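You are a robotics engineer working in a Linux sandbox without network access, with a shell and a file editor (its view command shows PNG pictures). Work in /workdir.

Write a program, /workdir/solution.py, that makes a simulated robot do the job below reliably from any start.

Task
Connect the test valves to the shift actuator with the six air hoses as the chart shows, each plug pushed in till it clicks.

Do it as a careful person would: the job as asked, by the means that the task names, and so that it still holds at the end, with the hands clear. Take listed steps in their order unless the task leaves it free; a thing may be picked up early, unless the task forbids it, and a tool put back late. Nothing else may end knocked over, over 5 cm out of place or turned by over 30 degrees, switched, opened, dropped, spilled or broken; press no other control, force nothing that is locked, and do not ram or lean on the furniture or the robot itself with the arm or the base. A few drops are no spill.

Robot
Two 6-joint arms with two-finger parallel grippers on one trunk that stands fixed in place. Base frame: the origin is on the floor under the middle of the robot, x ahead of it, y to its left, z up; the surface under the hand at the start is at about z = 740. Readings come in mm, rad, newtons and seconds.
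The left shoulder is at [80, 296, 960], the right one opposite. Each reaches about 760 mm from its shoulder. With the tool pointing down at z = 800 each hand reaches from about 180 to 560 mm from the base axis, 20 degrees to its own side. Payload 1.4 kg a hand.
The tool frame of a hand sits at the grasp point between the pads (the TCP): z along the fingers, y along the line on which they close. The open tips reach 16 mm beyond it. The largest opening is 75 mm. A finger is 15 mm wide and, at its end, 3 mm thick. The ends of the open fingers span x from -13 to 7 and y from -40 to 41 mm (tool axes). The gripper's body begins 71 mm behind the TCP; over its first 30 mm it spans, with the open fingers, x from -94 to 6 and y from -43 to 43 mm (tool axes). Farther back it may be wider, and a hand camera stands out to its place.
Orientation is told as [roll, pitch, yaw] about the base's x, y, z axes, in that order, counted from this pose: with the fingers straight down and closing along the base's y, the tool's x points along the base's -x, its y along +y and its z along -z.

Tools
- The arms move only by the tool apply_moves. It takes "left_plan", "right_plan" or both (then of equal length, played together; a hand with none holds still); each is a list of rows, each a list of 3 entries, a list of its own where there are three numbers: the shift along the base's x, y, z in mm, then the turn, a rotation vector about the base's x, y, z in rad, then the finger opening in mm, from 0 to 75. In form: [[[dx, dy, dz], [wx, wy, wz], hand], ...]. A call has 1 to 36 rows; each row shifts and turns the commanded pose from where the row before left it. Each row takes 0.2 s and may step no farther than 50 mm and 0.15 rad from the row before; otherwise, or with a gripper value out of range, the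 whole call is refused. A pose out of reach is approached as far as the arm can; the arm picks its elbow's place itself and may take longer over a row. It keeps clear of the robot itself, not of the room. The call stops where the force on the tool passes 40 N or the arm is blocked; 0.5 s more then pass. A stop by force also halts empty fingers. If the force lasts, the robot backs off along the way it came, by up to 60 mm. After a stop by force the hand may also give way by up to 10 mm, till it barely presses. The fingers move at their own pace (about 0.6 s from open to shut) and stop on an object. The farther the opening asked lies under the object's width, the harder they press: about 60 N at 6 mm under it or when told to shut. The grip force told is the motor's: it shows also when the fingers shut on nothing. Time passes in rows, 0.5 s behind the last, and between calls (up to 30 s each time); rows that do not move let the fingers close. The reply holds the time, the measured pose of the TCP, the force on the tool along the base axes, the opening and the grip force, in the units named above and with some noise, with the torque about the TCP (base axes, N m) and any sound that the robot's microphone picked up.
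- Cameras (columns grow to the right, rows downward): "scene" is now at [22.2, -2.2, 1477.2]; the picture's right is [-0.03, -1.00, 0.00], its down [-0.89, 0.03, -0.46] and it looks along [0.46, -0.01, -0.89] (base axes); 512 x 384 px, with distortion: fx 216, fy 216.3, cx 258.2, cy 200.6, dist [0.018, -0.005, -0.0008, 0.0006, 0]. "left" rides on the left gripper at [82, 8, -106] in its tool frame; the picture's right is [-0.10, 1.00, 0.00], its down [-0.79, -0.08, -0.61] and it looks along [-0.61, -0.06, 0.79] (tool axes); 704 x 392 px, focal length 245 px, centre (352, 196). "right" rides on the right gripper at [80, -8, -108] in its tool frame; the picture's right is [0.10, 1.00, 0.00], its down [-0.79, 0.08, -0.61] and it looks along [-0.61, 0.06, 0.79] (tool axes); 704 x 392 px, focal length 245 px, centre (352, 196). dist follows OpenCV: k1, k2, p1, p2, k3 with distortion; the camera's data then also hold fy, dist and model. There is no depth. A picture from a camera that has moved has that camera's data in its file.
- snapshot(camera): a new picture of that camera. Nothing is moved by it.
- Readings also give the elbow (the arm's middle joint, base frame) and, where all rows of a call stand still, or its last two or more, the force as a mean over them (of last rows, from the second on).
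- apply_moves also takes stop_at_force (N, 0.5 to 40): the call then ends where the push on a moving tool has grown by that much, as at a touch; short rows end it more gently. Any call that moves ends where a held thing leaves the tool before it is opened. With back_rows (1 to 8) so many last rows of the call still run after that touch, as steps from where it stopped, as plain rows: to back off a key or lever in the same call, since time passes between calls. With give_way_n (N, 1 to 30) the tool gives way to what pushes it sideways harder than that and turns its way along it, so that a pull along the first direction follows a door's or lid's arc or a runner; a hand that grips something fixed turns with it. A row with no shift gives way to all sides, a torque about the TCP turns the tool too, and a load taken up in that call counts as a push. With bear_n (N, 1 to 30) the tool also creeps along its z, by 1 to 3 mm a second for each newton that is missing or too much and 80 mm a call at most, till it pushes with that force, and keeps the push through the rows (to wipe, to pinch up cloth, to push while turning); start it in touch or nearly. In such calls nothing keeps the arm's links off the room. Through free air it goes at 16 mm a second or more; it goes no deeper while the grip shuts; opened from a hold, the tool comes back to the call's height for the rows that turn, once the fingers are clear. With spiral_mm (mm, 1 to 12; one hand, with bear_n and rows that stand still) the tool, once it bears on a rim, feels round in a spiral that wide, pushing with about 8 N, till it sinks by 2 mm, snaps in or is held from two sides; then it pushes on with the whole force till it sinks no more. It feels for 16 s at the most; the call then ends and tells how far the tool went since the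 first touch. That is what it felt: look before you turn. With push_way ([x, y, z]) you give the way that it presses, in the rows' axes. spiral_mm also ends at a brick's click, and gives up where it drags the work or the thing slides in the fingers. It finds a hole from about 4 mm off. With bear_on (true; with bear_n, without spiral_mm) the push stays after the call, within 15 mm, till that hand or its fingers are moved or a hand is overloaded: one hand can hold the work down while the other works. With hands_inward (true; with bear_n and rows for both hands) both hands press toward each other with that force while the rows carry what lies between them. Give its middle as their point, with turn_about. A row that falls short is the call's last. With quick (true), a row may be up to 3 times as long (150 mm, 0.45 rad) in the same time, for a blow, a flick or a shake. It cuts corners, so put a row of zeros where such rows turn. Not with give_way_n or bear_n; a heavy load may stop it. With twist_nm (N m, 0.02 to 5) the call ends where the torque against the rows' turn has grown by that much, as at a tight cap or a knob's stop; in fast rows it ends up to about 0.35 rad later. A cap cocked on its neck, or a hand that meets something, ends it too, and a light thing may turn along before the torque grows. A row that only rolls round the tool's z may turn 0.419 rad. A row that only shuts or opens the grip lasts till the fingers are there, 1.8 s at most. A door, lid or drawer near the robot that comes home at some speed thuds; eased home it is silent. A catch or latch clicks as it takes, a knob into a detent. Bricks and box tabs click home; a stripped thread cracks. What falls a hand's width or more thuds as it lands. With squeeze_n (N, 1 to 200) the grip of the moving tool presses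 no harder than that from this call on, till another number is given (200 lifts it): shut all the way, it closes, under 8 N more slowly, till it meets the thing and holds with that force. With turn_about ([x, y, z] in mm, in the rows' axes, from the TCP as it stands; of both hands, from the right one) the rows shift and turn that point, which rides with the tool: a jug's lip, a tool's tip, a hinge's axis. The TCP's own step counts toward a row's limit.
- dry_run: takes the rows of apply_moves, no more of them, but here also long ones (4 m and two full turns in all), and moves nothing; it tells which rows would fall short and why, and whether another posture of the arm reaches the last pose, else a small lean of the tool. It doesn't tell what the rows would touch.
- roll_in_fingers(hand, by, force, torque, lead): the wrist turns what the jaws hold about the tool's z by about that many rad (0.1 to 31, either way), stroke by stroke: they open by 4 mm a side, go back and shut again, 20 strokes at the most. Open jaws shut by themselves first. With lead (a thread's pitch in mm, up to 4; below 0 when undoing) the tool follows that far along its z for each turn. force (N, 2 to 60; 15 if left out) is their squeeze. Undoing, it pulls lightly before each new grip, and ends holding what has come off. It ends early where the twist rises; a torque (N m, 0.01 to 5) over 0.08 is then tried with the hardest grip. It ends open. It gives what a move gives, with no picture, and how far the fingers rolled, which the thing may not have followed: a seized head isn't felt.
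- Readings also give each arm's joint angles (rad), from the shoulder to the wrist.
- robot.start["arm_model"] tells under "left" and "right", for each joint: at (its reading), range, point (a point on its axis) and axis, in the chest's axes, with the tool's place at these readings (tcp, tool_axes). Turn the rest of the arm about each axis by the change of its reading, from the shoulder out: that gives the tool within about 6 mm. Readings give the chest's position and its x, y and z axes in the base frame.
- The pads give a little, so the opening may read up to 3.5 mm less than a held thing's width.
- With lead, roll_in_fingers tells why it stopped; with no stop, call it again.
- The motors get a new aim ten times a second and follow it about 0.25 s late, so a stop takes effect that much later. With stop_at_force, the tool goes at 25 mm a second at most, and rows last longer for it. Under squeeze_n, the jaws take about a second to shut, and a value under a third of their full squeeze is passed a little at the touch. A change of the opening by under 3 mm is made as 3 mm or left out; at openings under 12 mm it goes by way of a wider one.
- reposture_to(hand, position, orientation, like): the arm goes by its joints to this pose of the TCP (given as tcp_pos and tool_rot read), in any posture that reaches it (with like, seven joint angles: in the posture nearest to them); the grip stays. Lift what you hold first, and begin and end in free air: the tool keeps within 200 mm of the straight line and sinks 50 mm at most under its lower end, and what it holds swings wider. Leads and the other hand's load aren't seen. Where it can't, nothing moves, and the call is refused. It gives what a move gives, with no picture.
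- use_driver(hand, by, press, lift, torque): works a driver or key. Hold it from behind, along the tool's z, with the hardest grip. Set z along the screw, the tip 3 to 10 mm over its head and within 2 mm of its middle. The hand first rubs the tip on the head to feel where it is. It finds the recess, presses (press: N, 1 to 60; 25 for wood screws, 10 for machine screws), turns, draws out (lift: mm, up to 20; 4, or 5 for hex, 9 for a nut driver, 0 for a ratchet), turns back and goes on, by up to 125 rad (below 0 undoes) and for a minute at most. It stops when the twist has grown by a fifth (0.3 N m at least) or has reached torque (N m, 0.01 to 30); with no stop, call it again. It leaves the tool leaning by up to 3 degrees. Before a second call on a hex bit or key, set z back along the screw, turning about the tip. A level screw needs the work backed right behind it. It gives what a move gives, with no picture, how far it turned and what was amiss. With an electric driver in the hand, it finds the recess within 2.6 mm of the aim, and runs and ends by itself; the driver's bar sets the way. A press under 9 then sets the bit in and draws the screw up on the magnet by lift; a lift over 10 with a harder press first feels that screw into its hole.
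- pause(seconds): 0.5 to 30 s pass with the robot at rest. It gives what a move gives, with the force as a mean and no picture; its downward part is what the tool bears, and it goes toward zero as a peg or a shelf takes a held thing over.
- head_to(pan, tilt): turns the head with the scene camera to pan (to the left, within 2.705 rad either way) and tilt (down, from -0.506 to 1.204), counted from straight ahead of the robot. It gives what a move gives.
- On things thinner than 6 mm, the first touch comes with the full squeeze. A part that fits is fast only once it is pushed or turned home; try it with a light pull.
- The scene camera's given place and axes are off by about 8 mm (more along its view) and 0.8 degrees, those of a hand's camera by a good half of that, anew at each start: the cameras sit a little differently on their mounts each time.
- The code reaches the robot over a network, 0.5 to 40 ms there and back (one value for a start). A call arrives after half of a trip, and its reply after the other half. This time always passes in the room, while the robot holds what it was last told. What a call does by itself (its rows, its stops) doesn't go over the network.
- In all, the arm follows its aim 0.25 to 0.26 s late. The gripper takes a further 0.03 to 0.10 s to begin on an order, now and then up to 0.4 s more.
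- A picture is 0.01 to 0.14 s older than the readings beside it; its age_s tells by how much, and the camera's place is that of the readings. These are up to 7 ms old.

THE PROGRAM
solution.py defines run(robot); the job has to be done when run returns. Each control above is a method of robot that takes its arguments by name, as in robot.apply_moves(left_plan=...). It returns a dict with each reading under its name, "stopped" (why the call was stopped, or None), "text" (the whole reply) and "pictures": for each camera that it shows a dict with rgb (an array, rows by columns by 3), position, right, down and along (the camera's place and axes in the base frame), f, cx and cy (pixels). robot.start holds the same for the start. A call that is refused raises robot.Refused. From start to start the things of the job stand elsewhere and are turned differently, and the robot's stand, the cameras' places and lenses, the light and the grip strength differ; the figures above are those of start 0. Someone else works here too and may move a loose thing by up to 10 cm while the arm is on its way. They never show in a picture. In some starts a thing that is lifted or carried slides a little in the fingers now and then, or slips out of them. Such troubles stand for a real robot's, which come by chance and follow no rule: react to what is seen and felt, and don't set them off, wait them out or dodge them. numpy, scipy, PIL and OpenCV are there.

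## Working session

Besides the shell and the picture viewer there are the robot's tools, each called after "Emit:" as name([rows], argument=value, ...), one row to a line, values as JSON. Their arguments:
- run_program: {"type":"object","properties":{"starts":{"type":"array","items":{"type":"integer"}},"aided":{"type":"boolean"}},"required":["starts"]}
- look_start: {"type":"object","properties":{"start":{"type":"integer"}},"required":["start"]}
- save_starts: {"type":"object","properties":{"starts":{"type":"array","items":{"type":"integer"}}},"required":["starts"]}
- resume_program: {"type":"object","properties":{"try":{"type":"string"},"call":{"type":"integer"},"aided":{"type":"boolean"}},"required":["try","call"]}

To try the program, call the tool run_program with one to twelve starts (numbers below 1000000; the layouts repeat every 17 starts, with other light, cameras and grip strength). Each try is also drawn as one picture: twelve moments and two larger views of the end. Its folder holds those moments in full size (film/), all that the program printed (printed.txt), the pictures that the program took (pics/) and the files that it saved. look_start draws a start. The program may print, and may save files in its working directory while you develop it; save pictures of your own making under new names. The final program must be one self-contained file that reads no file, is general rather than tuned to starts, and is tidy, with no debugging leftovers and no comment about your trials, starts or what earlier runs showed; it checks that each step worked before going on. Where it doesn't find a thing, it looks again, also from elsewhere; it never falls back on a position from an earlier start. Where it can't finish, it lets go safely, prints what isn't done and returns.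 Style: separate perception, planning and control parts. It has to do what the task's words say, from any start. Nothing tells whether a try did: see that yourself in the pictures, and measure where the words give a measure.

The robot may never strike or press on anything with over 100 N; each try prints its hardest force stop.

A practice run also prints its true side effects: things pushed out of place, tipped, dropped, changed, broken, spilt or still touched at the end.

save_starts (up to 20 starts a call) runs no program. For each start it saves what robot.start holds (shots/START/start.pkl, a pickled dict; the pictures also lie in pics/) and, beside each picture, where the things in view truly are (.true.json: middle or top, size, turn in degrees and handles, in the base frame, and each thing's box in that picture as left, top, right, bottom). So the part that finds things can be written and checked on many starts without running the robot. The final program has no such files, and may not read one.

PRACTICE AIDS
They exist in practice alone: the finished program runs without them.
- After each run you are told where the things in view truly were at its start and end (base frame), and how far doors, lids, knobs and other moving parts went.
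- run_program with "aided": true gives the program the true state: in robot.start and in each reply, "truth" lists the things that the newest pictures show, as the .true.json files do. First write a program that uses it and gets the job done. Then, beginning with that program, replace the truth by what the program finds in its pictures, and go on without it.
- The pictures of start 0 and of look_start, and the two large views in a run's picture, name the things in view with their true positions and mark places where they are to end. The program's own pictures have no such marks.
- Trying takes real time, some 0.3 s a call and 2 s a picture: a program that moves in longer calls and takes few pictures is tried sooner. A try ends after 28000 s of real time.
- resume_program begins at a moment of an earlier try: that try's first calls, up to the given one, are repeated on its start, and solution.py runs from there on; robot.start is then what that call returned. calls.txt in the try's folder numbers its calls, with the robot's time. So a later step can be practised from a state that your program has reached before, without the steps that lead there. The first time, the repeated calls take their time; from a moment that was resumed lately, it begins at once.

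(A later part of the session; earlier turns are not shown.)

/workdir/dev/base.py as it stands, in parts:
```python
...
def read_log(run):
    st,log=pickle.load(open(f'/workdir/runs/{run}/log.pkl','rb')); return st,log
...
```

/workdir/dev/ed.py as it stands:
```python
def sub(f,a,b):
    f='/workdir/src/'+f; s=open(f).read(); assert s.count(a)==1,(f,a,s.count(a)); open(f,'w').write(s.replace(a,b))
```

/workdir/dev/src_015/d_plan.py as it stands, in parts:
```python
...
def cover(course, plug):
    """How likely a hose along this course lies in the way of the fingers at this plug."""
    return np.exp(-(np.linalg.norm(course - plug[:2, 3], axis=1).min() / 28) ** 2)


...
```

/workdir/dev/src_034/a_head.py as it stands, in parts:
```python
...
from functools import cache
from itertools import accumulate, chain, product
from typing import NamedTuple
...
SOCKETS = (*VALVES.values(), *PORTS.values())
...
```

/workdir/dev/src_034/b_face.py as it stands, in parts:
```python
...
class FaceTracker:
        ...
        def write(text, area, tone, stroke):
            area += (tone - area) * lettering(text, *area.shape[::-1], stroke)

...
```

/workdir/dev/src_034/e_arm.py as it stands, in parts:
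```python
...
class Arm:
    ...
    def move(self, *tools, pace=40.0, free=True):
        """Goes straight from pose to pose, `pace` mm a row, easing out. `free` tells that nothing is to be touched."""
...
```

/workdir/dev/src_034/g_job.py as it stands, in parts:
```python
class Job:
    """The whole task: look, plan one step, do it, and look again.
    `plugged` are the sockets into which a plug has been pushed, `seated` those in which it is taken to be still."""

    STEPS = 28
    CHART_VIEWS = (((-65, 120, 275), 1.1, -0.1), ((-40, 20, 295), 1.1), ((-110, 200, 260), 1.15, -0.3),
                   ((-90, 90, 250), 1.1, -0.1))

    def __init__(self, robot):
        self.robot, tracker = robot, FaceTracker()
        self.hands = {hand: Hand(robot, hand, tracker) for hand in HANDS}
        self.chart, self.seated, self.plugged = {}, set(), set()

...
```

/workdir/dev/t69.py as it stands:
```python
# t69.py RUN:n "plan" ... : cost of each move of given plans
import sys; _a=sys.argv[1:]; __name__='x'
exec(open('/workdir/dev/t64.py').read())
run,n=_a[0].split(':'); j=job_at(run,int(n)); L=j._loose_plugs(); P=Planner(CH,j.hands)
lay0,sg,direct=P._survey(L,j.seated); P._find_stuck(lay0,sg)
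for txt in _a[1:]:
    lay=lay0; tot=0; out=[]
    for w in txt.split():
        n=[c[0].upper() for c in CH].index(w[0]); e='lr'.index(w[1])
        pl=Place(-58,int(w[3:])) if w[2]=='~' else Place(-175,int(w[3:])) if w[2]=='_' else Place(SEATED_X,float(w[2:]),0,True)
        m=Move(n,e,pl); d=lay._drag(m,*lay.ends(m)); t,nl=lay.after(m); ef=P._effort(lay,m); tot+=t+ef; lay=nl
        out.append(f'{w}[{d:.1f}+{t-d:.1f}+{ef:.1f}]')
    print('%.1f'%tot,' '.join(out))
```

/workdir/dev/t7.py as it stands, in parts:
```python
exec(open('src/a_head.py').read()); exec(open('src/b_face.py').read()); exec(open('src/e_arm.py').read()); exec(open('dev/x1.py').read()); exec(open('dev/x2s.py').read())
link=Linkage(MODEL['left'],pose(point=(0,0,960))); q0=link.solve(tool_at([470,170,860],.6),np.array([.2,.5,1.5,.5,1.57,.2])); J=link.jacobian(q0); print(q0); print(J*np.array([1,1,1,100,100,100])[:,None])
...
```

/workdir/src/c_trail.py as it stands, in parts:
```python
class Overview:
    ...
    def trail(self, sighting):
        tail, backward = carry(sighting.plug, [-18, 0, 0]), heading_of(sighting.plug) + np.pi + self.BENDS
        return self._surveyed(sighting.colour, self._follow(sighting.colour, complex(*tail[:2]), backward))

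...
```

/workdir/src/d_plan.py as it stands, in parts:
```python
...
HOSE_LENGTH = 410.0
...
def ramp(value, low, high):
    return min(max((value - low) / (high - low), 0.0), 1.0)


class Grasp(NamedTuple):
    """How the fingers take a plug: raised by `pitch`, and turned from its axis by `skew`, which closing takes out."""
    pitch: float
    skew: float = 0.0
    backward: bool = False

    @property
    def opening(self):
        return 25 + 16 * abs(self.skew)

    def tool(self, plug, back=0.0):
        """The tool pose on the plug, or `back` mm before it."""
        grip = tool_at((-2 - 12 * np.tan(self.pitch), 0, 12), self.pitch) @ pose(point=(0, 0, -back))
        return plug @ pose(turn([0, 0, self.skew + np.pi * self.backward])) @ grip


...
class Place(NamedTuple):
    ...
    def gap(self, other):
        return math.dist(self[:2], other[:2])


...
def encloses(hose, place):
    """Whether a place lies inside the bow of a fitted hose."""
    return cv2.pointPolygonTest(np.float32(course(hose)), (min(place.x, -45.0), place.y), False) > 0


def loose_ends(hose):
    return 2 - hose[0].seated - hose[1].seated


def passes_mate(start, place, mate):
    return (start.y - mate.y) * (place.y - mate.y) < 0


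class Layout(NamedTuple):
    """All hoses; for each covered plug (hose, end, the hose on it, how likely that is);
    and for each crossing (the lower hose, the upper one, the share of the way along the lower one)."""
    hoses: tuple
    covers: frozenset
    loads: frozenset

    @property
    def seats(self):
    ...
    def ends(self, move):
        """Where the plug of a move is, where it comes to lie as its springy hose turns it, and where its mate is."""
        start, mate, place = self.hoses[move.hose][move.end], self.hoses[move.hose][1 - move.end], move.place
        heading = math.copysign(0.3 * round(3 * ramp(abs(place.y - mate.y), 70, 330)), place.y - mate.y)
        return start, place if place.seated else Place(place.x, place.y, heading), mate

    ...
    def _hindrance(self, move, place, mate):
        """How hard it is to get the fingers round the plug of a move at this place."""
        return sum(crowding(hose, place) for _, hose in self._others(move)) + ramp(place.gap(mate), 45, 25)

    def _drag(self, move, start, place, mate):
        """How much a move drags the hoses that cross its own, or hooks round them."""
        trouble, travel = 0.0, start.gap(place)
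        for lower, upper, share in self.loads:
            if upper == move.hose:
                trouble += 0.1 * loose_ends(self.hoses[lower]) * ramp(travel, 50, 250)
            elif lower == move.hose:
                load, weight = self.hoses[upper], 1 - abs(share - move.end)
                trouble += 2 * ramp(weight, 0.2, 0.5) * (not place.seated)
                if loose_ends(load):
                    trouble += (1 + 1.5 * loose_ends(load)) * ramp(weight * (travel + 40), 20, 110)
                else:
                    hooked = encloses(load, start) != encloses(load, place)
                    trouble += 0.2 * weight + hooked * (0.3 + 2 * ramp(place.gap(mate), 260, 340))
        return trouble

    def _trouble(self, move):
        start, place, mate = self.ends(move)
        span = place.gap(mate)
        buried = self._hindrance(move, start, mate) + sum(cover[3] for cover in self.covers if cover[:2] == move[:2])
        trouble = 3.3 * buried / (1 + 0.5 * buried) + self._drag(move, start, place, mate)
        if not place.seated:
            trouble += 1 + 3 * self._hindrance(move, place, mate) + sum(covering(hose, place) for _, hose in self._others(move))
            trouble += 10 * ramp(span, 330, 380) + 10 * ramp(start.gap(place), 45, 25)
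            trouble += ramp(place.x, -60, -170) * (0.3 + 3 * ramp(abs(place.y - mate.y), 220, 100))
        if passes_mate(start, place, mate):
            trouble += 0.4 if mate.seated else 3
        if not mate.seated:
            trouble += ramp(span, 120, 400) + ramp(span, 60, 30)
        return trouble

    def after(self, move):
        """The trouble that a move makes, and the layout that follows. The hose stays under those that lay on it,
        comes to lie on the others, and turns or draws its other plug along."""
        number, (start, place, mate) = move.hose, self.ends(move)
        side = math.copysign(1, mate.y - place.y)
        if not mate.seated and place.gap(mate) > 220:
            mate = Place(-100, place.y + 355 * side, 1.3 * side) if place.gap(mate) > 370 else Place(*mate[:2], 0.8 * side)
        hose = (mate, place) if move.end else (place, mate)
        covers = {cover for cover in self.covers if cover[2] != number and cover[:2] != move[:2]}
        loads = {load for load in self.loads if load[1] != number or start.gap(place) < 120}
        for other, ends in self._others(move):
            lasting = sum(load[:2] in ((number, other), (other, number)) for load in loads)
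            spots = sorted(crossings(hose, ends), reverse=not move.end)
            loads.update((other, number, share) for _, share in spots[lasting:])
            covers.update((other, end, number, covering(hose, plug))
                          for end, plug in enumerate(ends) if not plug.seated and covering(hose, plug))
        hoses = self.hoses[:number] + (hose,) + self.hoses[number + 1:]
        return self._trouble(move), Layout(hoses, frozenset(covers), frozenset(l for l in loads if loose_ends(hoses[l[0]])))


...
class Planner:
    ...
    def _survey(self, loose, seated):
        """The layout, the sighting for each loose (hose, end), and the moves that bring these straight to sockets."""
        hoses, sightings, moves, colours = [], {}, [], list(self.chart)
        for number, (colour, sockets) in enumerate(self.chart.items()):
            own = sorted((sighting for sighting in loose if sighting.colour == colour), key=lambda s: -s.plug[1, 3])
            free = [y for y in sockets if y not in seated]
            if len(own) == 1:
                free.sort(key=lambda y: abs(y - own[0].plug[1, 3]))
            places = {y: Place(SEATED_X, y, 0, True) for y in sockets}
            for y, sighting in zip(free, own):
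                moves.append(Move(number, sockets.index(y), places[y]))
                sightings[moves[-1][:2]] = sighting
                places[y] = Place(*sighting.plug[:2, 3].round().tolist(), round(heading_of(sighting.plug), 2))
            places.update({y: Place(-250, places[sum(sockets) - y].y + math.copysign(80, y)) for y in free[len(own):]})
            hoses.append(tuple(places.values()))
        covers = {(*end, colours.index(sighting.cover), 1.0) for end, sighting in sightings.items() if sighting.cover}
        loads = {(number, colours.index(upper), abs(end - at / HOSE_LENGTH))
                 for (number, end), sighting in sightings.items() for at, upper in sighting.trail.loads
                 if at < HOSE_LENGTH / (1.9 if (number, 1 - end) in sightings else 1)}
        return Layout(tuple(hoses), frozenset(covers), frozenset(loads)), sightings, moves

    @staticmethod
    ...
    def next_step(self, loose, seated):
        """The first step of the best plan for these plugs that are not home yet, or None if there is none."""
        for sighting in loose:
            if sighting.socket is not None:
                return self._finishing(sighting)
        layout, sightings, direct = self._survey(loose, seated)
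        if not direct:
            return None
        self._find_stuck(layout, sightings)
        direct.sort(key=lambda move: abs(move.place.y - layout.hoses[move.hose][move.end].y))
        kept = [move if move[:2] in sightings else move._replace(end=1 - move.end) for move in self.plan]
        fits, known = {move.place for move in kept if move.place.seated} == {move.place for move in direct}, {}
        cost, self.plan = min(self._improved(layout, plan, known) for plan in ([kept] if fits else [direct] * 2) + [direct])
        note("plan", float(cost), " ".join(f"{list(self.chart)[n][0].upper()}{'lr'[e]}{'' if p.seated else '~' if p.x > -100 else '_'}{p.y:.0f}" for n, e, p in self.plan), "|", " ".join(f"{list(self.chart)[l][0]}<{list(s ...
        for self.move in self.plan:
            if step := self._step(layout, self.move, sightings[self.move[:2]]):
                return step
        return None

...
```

View /workdir/v/m.png

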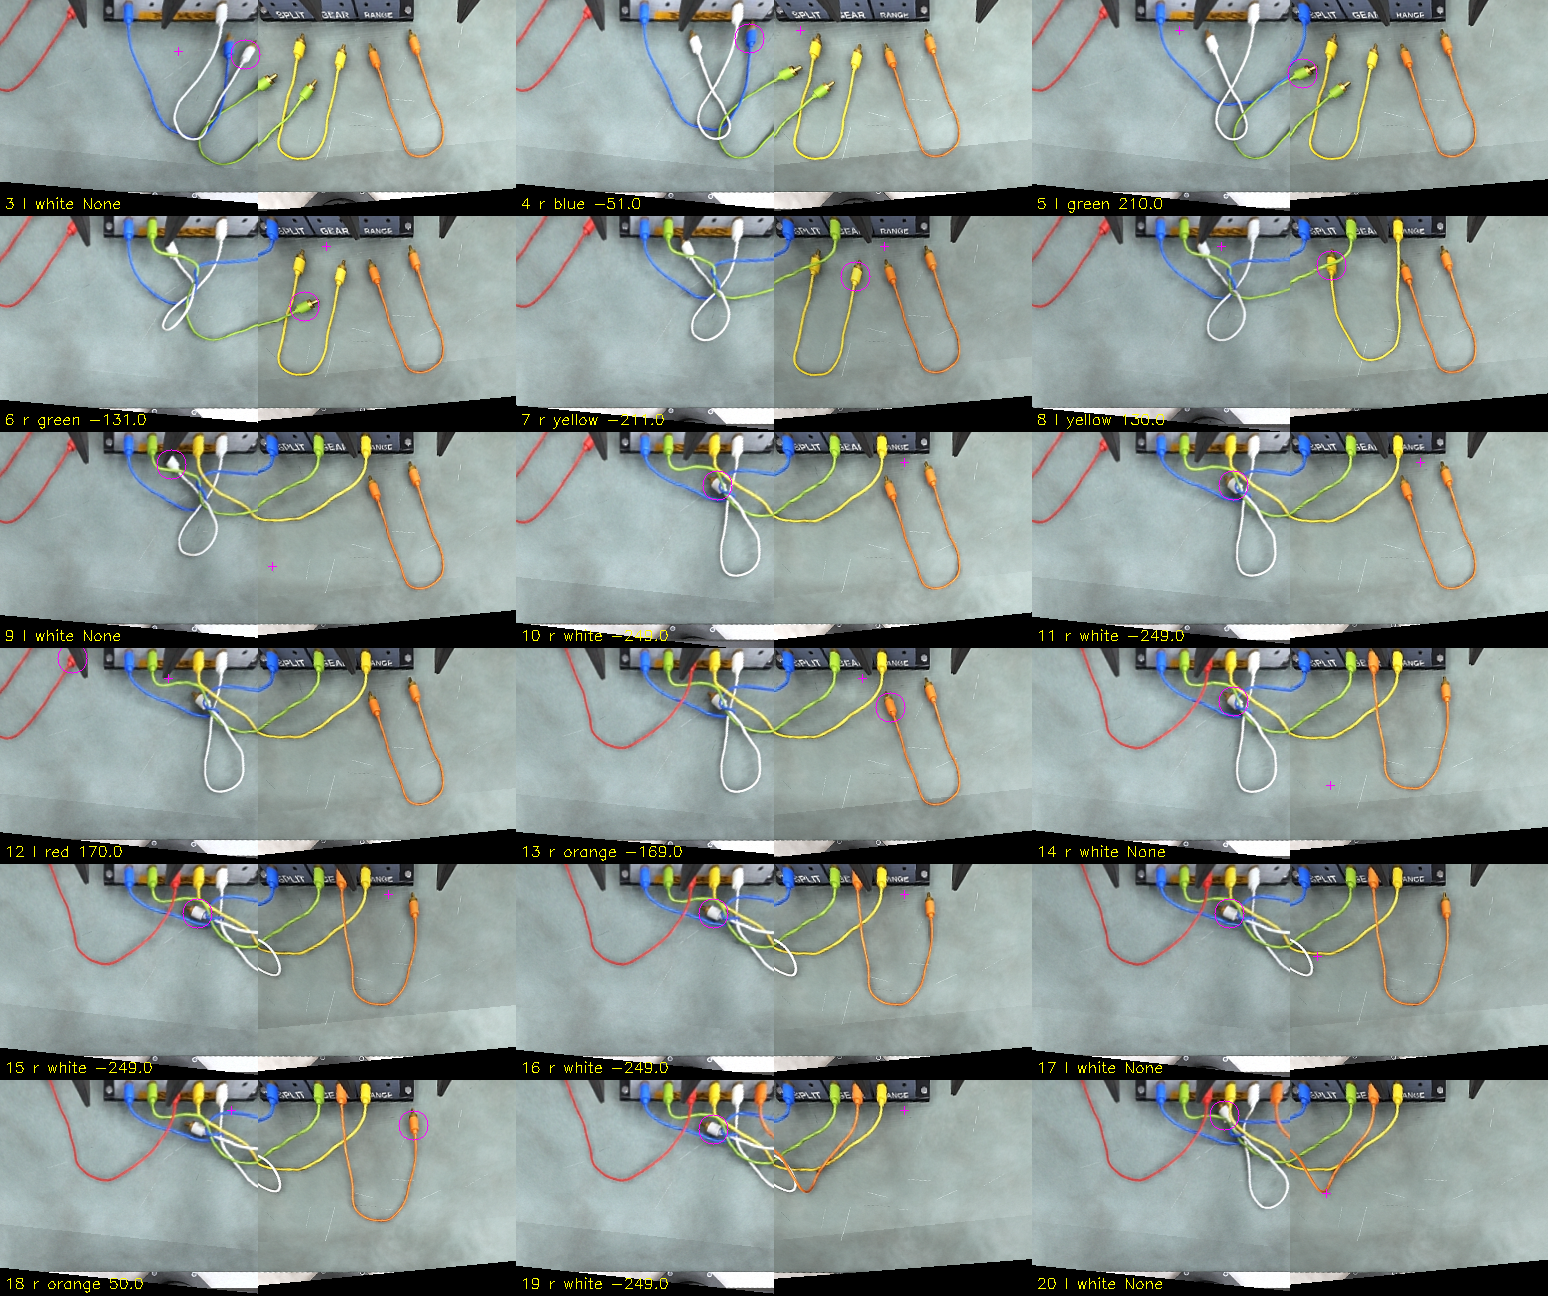

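View /workdir/v/n.png

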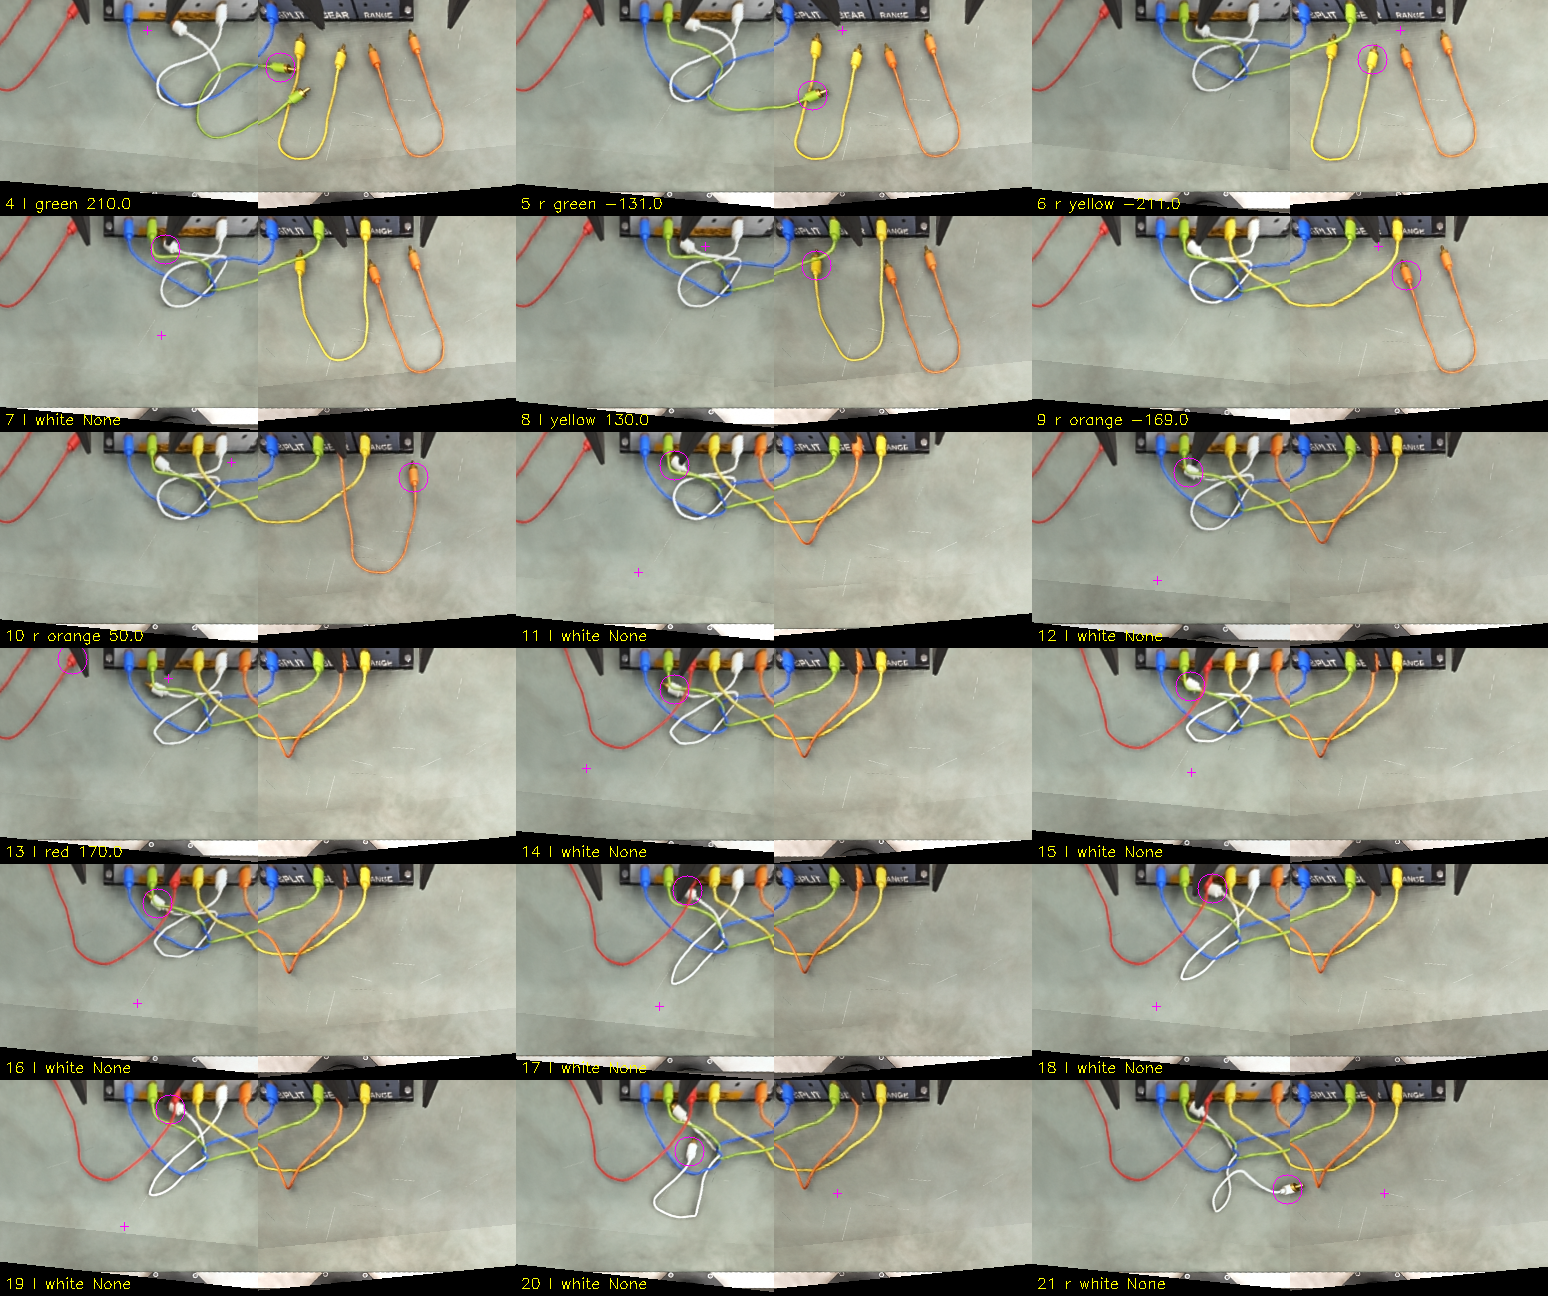

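```bash
cd /workdir && python - <<'E'
exec(open('dev/ed.py').read())
P='d_plan.py'
s=open('src/'+P).read()
a=s.index('    def _drag(self'); b=s.index('        if not place.seated:\n            trouble += 1 + 3')
s=s[:a]+'''    def _drag(self, move, start, place, mate):
        """How much a move drags or lassoes the loose hoses that cross its own, and how it hooks round fitted ones."""
        drag, hooks, travel = 0.0, 0.0, start.gap(place)
        for lower, upper, share in self.loads:
            if upper == move.hose:
                drag += 0.1 * loose_ends(self.hoses[lower]) * ramp(travel, 50, 250)
            elif lower == move.hose:
                load, weight = self.hoses[upper], 1 - abs(share - move.end)
                drag += 2 * ramp(weight, 0.2, 0.5) * (not place.seated)
                if loose_ends(load):
                    drag += (1 + loose_ends(load)) * ramp(weight * (travel + 40), 20, 110)
                    drag += 5 * ramp(weight, 0.55, 0.8) * any(passes(start, place, end) for end in load if not end.seated)
                else:
                    hooked = encloses(load, start) != encloses(load, place)
                    hooks += 0.06 * weight + hooked * (0.1 + 0.8 * ramp(place.gap(mate), 260, 340))
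        return drag, hooks

    def _trouble(self, move):
        start, place, mate = self.ends(move)
        span, (trouble, snags) = place.gap(mate), self._drag(move, start, place, mate)
        snags += self._hindrance(move, start, mate) + sum(cover[3] for cover in self.covers if cover[:2] == move[:2])
        trouble += 3.3 * snags / (1 + 0.5 * snags)
'''+s[b:]
s=s.replace('''def passes_mate(start, place, mate):
    return (start.y - mate.y) * (place.y - mate.y) < 0''','''def passes(start, place, other):
    return (start.y - other.y) * (place.y - other.y) < 0''').replace('passes_mate(','passes(')
open('src/'+P,'w').write(s)
sub(P,'''        loads = {load for load in self.loads if load[1] != number or start.gap(place) < 120}
''','''        above = {upper for lower, upper, _ in self.loads if lower == number}
        loads = {load for load in self.loads if load[1] != number or load[0] in above or start.gap(place) < 120}
''')
sub(P,'''The hose stays under those that lay on it,
        comes to lie on the others,''','''The hose stays under, or woven with,
        those that lay on it, comes to lie on the others,''')
E
sed -i 's/d=lay._drag(m,\*lay.ends(m));/d=lay._drag(m,*lay.ends(m))[0];/' dev/t69.py
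python dev/t64.py 034_start49:0,1,2,3,4,5,6 034_start100:3,4 035_start168:2,3,4,5,6 2>&1 | grep -v "^03" | cut -c1-250
```

```text
    plan 26.50 Wl90 Bl250 Gr-131 Gl210 Yr-211 Yl130 Ol-169 Wr-249 Br-51 Rr170 Rl-89 Or50 | b<w0.2 b<w0.8 g<b0.2 g<w0.4 y<g0.5 w<b0.5 w<g0.7
    plan 25.06 Bl250 Gr-131 Gl210 Yr-211 Yl130 Ol-169 Wr-249 Br-51 Rr170 Rl-89 Or50 | b<w0.2 b<w0.8 g<b0.2 g<w0.3 w<b0.4 w<g0.7
    plan 24.41 Gr210 Yr-211 Yl~-30 Gl-131 Yl130 Ol-169 Wr-249 Br-51 Rr170 Rl-89 Or50 | b<w0.2 b<w0.8 g<b0.2 g<w0.4 y<g0.2 w<b0.5 w<g0.7
    plan 24.38 Gr210 Yl~-30 Gl-131 Yl130 Ol-169 Wr-249 Br-51 Rr170 Rl-89 Or50 | b<g0.5 b<w0.2 b<w0.8 g<b0.2 g<w0.3 y<g0.2 w<b0.5 w<g0.7
    plan 12.00 Gl210 Gr_-60 Yl130 Br-51 Gr-131 Rr170 Rl-89 Ol-169 Or50 | b<w0.5 b<w0.9 y<g0.2 y<w0.1
    plan 11.37 Gl210 Gr~10 Yl130 Gr-131 Rr170 Rl-89 Ol-169 Or50 | y<g0.2 y<w0.0
    stuck yellow Place(x=-35.0, y=-111.0, heading=np.float64(0.54), seated=False) boxed 9
    plan 16.57 Gl210 Rr170 Yl_0 Yl130 Rl-89 Ol-169 Or50 | g<b0.6 g<y0.9 g<w0.5 y<w0.0
    plan 17.87 Gr-131 Ol-169 Wr-249 Br-51 Gl210 Rr170 Or50 Yl130 Rl-89 | b<w0.2 b<w0.8 g<b0.2 g<w0.3 y<g0.2
    plan 19.13 Yl130 Ol-169 Wr-249 Br-51 Gl210 Rr170 Rl-89 Or50 | b<w0.4 b<w0.9 g<b0.2 g<y0.8 g<w0.3 w<g0.7
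    plan 19.02 Gr-131 Ol-169 Wr-249 Br-51 Gl210 Rr170 Yl130 Yr-211 Rl-89 Or50 | b<w0.2 b<w0.8 g<b0.2 g<w0.3 y<g0.2
    plan 18.37 Gr-131 Wr-249 Br-51 Gl210 Rr170 Yl130 Yr-211 Rl-89 Ol50 | b<w0.2 b<w0.8 g<b0.2 g<w0.3 y<g0.2
    stuck yellow Place(x=-34.0, y=-156.0, heading=np.float64(-0.1), seated=False) boxed 8
    plan 22.29 Br-51 Gr-131 Gl210 Rr170 Yr-211 Yl_0 Yl130 Rl-89 Ol50 | b<w0.5 b<w0.9 y<w0.0 o<w1.0
    stuck yellow Place(x=-38.0, y=-158.0, heading=np.float64(-0.1), seated=False) boxed 8
    plan 17.49 Gl210 Rr170 Yr-211 Yl_0 Gr-131 Yl130 Rl-89 Ol50 | y<g0.2 y<g0.3 y<o1.0 o<w1.0
    stuck yellow Place(x=-39.0, y=-159.0, heading=np.float64(-0.01), seated=False) boxed 8
    plan 14.15 Gl210 Yr-211 Rr170 Yl_0 Yl130 Rl-89 Ol50 | o<w1.0
```

```bash
cd /workdir && python - <<'E'
exec(open('dev/ed.py').read())
P='d_plan.py'
s=open('src/'+P).read()
a=s.index('class Layout(NamedTuple)'); b=s.index('    @property\n    def seats')
s=s[:a]+'''class Load(NamedTuple):
    """One hose lies on another, at these shares of the way along each."""
    lower: int
    upper: int
    along_lower: float
    along_upper: float

    def distance(self, move):
        return abs((self.along_lower if self.lower == move.hose else self.along_upper) - move.end)


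class Layout(NamedTuple):
    """All hoses, their loads, and for each covered plug (hose, end, the hose on it, how likely that is)."""
    hoses: tuple
    covers: frozenset
    loads: frozenset

'''+s[b:]
a=s.index('    def _drag(self'); b=s.index('    def _trouble')
s=s[:a]+'''    def _own_loads(self, move):
        """The loads on and of the hose of a move, from its plug on."""
        return sorted((load for load in self.loads if move.hose in load[:2]), key=lambda load: load.distance(move))

    def _drag(self, move, start, place, mate):
        """How much a move drags or lassoes the loose hoses that cross its own, and how it hooks round fitted ones."""
        drag, hooks, travel = 0.0, 0.0, start.gap(place)
        for rank, load in enumerate(self._own_loads(move)):
            upper, weight = self.hoses[load.upper], 1 - load.distance(move)
            if load.upper == move.hose:
                drag += 0.1 * loose_ends(self.hoses[load.lower]) * ramp(travel, 50, 250)
                continue
            drag += 2 * ramp(weight, 0.2, 0.5) * (not place.seated) + 3 * passes(start, place, mate)
            if loose_ends(upper):
                drag += (1 + loose_ends(upper)) * ramp(weight * (travel + 40), 20, 110)
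                drag += 8 * (rank == 0 and any(passes(start, place, end) for end in upper if not end.seated))
            else:
                hooked = encloses(upper, start) != encloses(upper, place)
                hooks += 0.06 * weight + hooked * (0.1 + 0.8 * ramp(place.gap(mate), 260, 340))
        return drag, hooks

'''+s[b:]
open('src/'+P,'w').write(s)
sub(P,'''        above = {upper for lower, upper, _ in self.loads if lower == number}
        loads = {load for load in self.loads if load[1] != number or load[0] in above or start.gap(place) < 120}
''','''        loads = set(self.loads)
        if start.gap(place) > 120:
            loads.difference_update(takewhile(lambda load: load.upper == number, self._own_loads(move)))
''')
sub(P,'''The hose stays under, or woven with,
        those that lay on it, comes to lie on the others,''','''The hose is lifted up to the first one that
        lies on it, comes to lie on the others,''')
sub(P,'''            loads.update((other, number, share) for _, share in spots[lasting:])''','''            loads.update(Load(other, number, below, above) for above, below in spots[lasting:])''')
sub(P,'''frozenset(l for l in loads if loose_ends(hoses[l[0]])))''','''frozenset(l for l in loads if loose_ends(hoses[l.lower])))''')
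sub(P,'''        loads = {(number, colours.index(upper), abs(end - at / HOSE_LENGTH))
                 for (number, end), sighting in sightings.items() for at, upper in sighting.trail.loads
                 if at < HOSE_LENGTH / (1.9 if (number, 1 - end) in sightings else 1)}
        return Layout(tuple(hoses), frozenset(covers), frozenset(loads)), sightings, moves
''','''        return Layout(tuple(hoses), frozenset(covers), frozenset(self._loads(sightings))), sightings, moves

    def _loads(self, sightings):
        def along(hose, point):
            gaps = {end: np.linalg.norm(sighting.trail.points - point, axis=1)
                    for (number, end), sighting in sightings.items() if number == hose}
            shares = [(gap.argmin(), abs(end - gap.argmin() / HOSE_LENGTH)) for end, gap in gaps.items() if gap.min() < 10]
            return min(shares, default=(0, 0.5))[1]

        for (lower, end), sighting in sightings.items():
            for at, colour in sighting.trail.loads:
                if at < HOSE_LENGTH / (1.9 if (lower, 1 - end) in sightings else 1):
                    upper = list(self.chart).index(colour)
                    yield Load(lower, upper, abs(end - at / HOSE_LENGTH), along(upper, sighting.trail.points[int(at)]))
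''')
sub(P,'''{s:.1f}" for l, u, s in sorted(layout.loads)''','''{s:.1f}/{t:.1f}" for l, u, s, t in sorted(layout.loads)''')
sub('a_head.py','accumulate, chain, product','accumulate, chain, product, takewhile')
E
python dev/t64.py 034_start49:0,1,2,3,4,5,6 034_start100:3,4 035_start168:2,3,4,5,6 2>&1 | cut -c1-250 | grep -v "^03.*'" 
```

```text
    plan 27.60 Gr-131 Wr-249 Br-51 Wl90 Bl250 Gl210 Rr170 Yl130 Yr-211 Rl-89 Ol-169 Or50 | b<w0.2/0.3 b<w0.8/0.8 g<b0.2/0.7 g<w0.4/0.6 y<g0.5/0.7 w<b0.5/0.4 w<g0.7/0.3
    plan 27.39 Bl250 Yr-211 Yl130 Br-51 Gr-131 Ol-169 Gl210 Rr170 Or50 Wr-249 Rl-89 | b<w0.2/0.4 b<w0.8/0.8 g<b0.2/0.7 g<w0.3/0.6 w<b0.4/0.3 w<g0.7/0.3
    plan 23.72 Gr-131 Wr-249 Br-51 Gl210 Yl130 Rr170 Yr-211 Rl-89 Ol-169 Or50 | b<w0.2/0.4 b<w0.8/0.8 g<b0.2/0.7 g<w0.4/0.6 y<g0.2/1.0 w<b0.5/0.3 w<g0.7/0.3
    plan 23.11 Gr-131 Wr-249 Br-51 Gl210 Rr170 Yl130 Rl-89 Ol-169 Or50 | b<g0.5/0.4 b<w0.2/0.4 b<w0.8/0.8 g<b0.2/0.7 g<w0.3/0.6 y<g0.2/1.0 w<b0.5/0.3 w<g0.7/0.3
    plan 12.00 Gl210 Gr_-60 Yl130 Br-51 Gr-131 Rr170 Rl-89 Ol-169 Or50 | b<w0.5/0.5 b<w0.9/0.5 y<g0.2/1.0 y<w0.1/0.5
    plan 11.37 Gl210 Gr~10 Yl130 Gr-131 Rr170 Rl-89 Ol-169 Or50 | y<g0.2/1.0 y<w0.0/0.5
    stuck yellow Place(x=-35.0, y=-111.0, heading=np.float64(0.54), seated=False) boxed 9
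    plan 16.57 Gl210 Rr170 Yl_0 Yl130 Rl-89 Ol-169 Or50 | g<b0.6/0.5 g<y0.9/0.5 g<w0.5/0.5 y<w0.0/0.5
    plan 18.72 Gr-131 Wr-249 Br-51 Gl210 Rr170 Yl130 Rl-89 Ol-169 Or50 | b<w0.2/0.4 b<w0.8/0.8 g<b0.2/0.7 g<w0.3/0.6 y<g0.2/1.0
    plan 16.82 Yl_0 Wr-249 Br-51 Yl130 Gl210 Rr170 Rl-89 Ol-169 Or50 | b<w0.4/0.4 b<w0.9/0.8 g<b0.2/0.8 g<y0.8/0.0 g<w0.3/0.6 w<g0.7/0.2
    plan 19.24 Gr-131 Wr-249 Br-51 Gl210 Rr170 Yl130 Yr-211 Rl-89 Ol-169 Or50 | b<w0.2/0.4 b<w0.8/0.8 g<b0.2/0.7 g<w0.3/0.6 y<g0.2/1.0
    plan 22.71 Gr-131 Wr-249 Br-51 Gl210 Rr170 Yl130 Ol50 Yr-211 Rl-89 | b<w0.2/0.4 b<w0.8/0.8 g<b0.2/0.7 g<w0.3/0.6 y<g0.2/1.0
    stuck yellow Place(x=-34.0, y=-156.0, heading=np.float64(-0.1), seated=False) boxed 8
    plan 28.33 Br-51 Gr-131 Gl210 Rr170 Yr-211 Yl_0 Yl130 Ol50 Rl-89 | b<w0.5/0.5 b<w0.9/0.5 y<w0.0/0.5 o<w1.0/0.5
    stuck yellow Place(x=-38.0, y=-158.0, heading=np.float64(-0.1), seated=False) boxed 8
    plan 20.94 Gl-131 Gr210 Yr-211 Yl_0 Rr170 Yl130 Ol50 Rl-89 | y<g0.2/0.9 y<g0.3/0.0 y<o1.0/0.9 o<w1.0/0.5
    stuck yellow Place(x=-39.0, y=-159.0, heading=np.float64(-0.01), seated=False) boxed 8
    plan 20.25 Yl_60 Yr130 Gl210 Rr170 Ol50 Yl-211 Rl-89 | o<w1.0/0.5
```

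```bash
cd /workdir && sed -i 's/STEPS = 28/STEPS = 32/' src/g_job.py && python dev/build.py dev && cat > dev/chk.py <<'E'
# chk.py PREFIX... : last true state of the plugs against the chart, from the logs
exec(open('/workdir/dev/base.py').read())
CH={'blue':(250.,-51.),'green':(210.,-131.),'red':(170.,-89.),'yellow':(130.,-211.),'white':(90.,-249.),'orange':(50.,-169.)}
for d in sorted(sum((glob.glob(f'/workdir/runs/{p}*/log.pkl') for p in sys.argv[1:]),[])):
    run=d.split('/')[-2]; st,log=read_log(run); state={}
    for l in log:
        if l[0]=='snap':
            for t in l[2].get('truth') or ():
                c=t['name'].split()[0]
                if t['name'].endswith('hose plug') and t['centre'][2]>772:
                    for y in CH[c]:
                        if abs(t['centre'][1]-y)<4: state[y]=t['centre'][0]
    print(run,'T=%d'%[l for l in log if l[0]=='go'][-1][4]['time_s'],'steps',sum(l[0]=='step' for l in log),{int(y):state.get(y) for y in SOCKETS if state.get(y,0)<507})
E
```

```text
2000 lines
```

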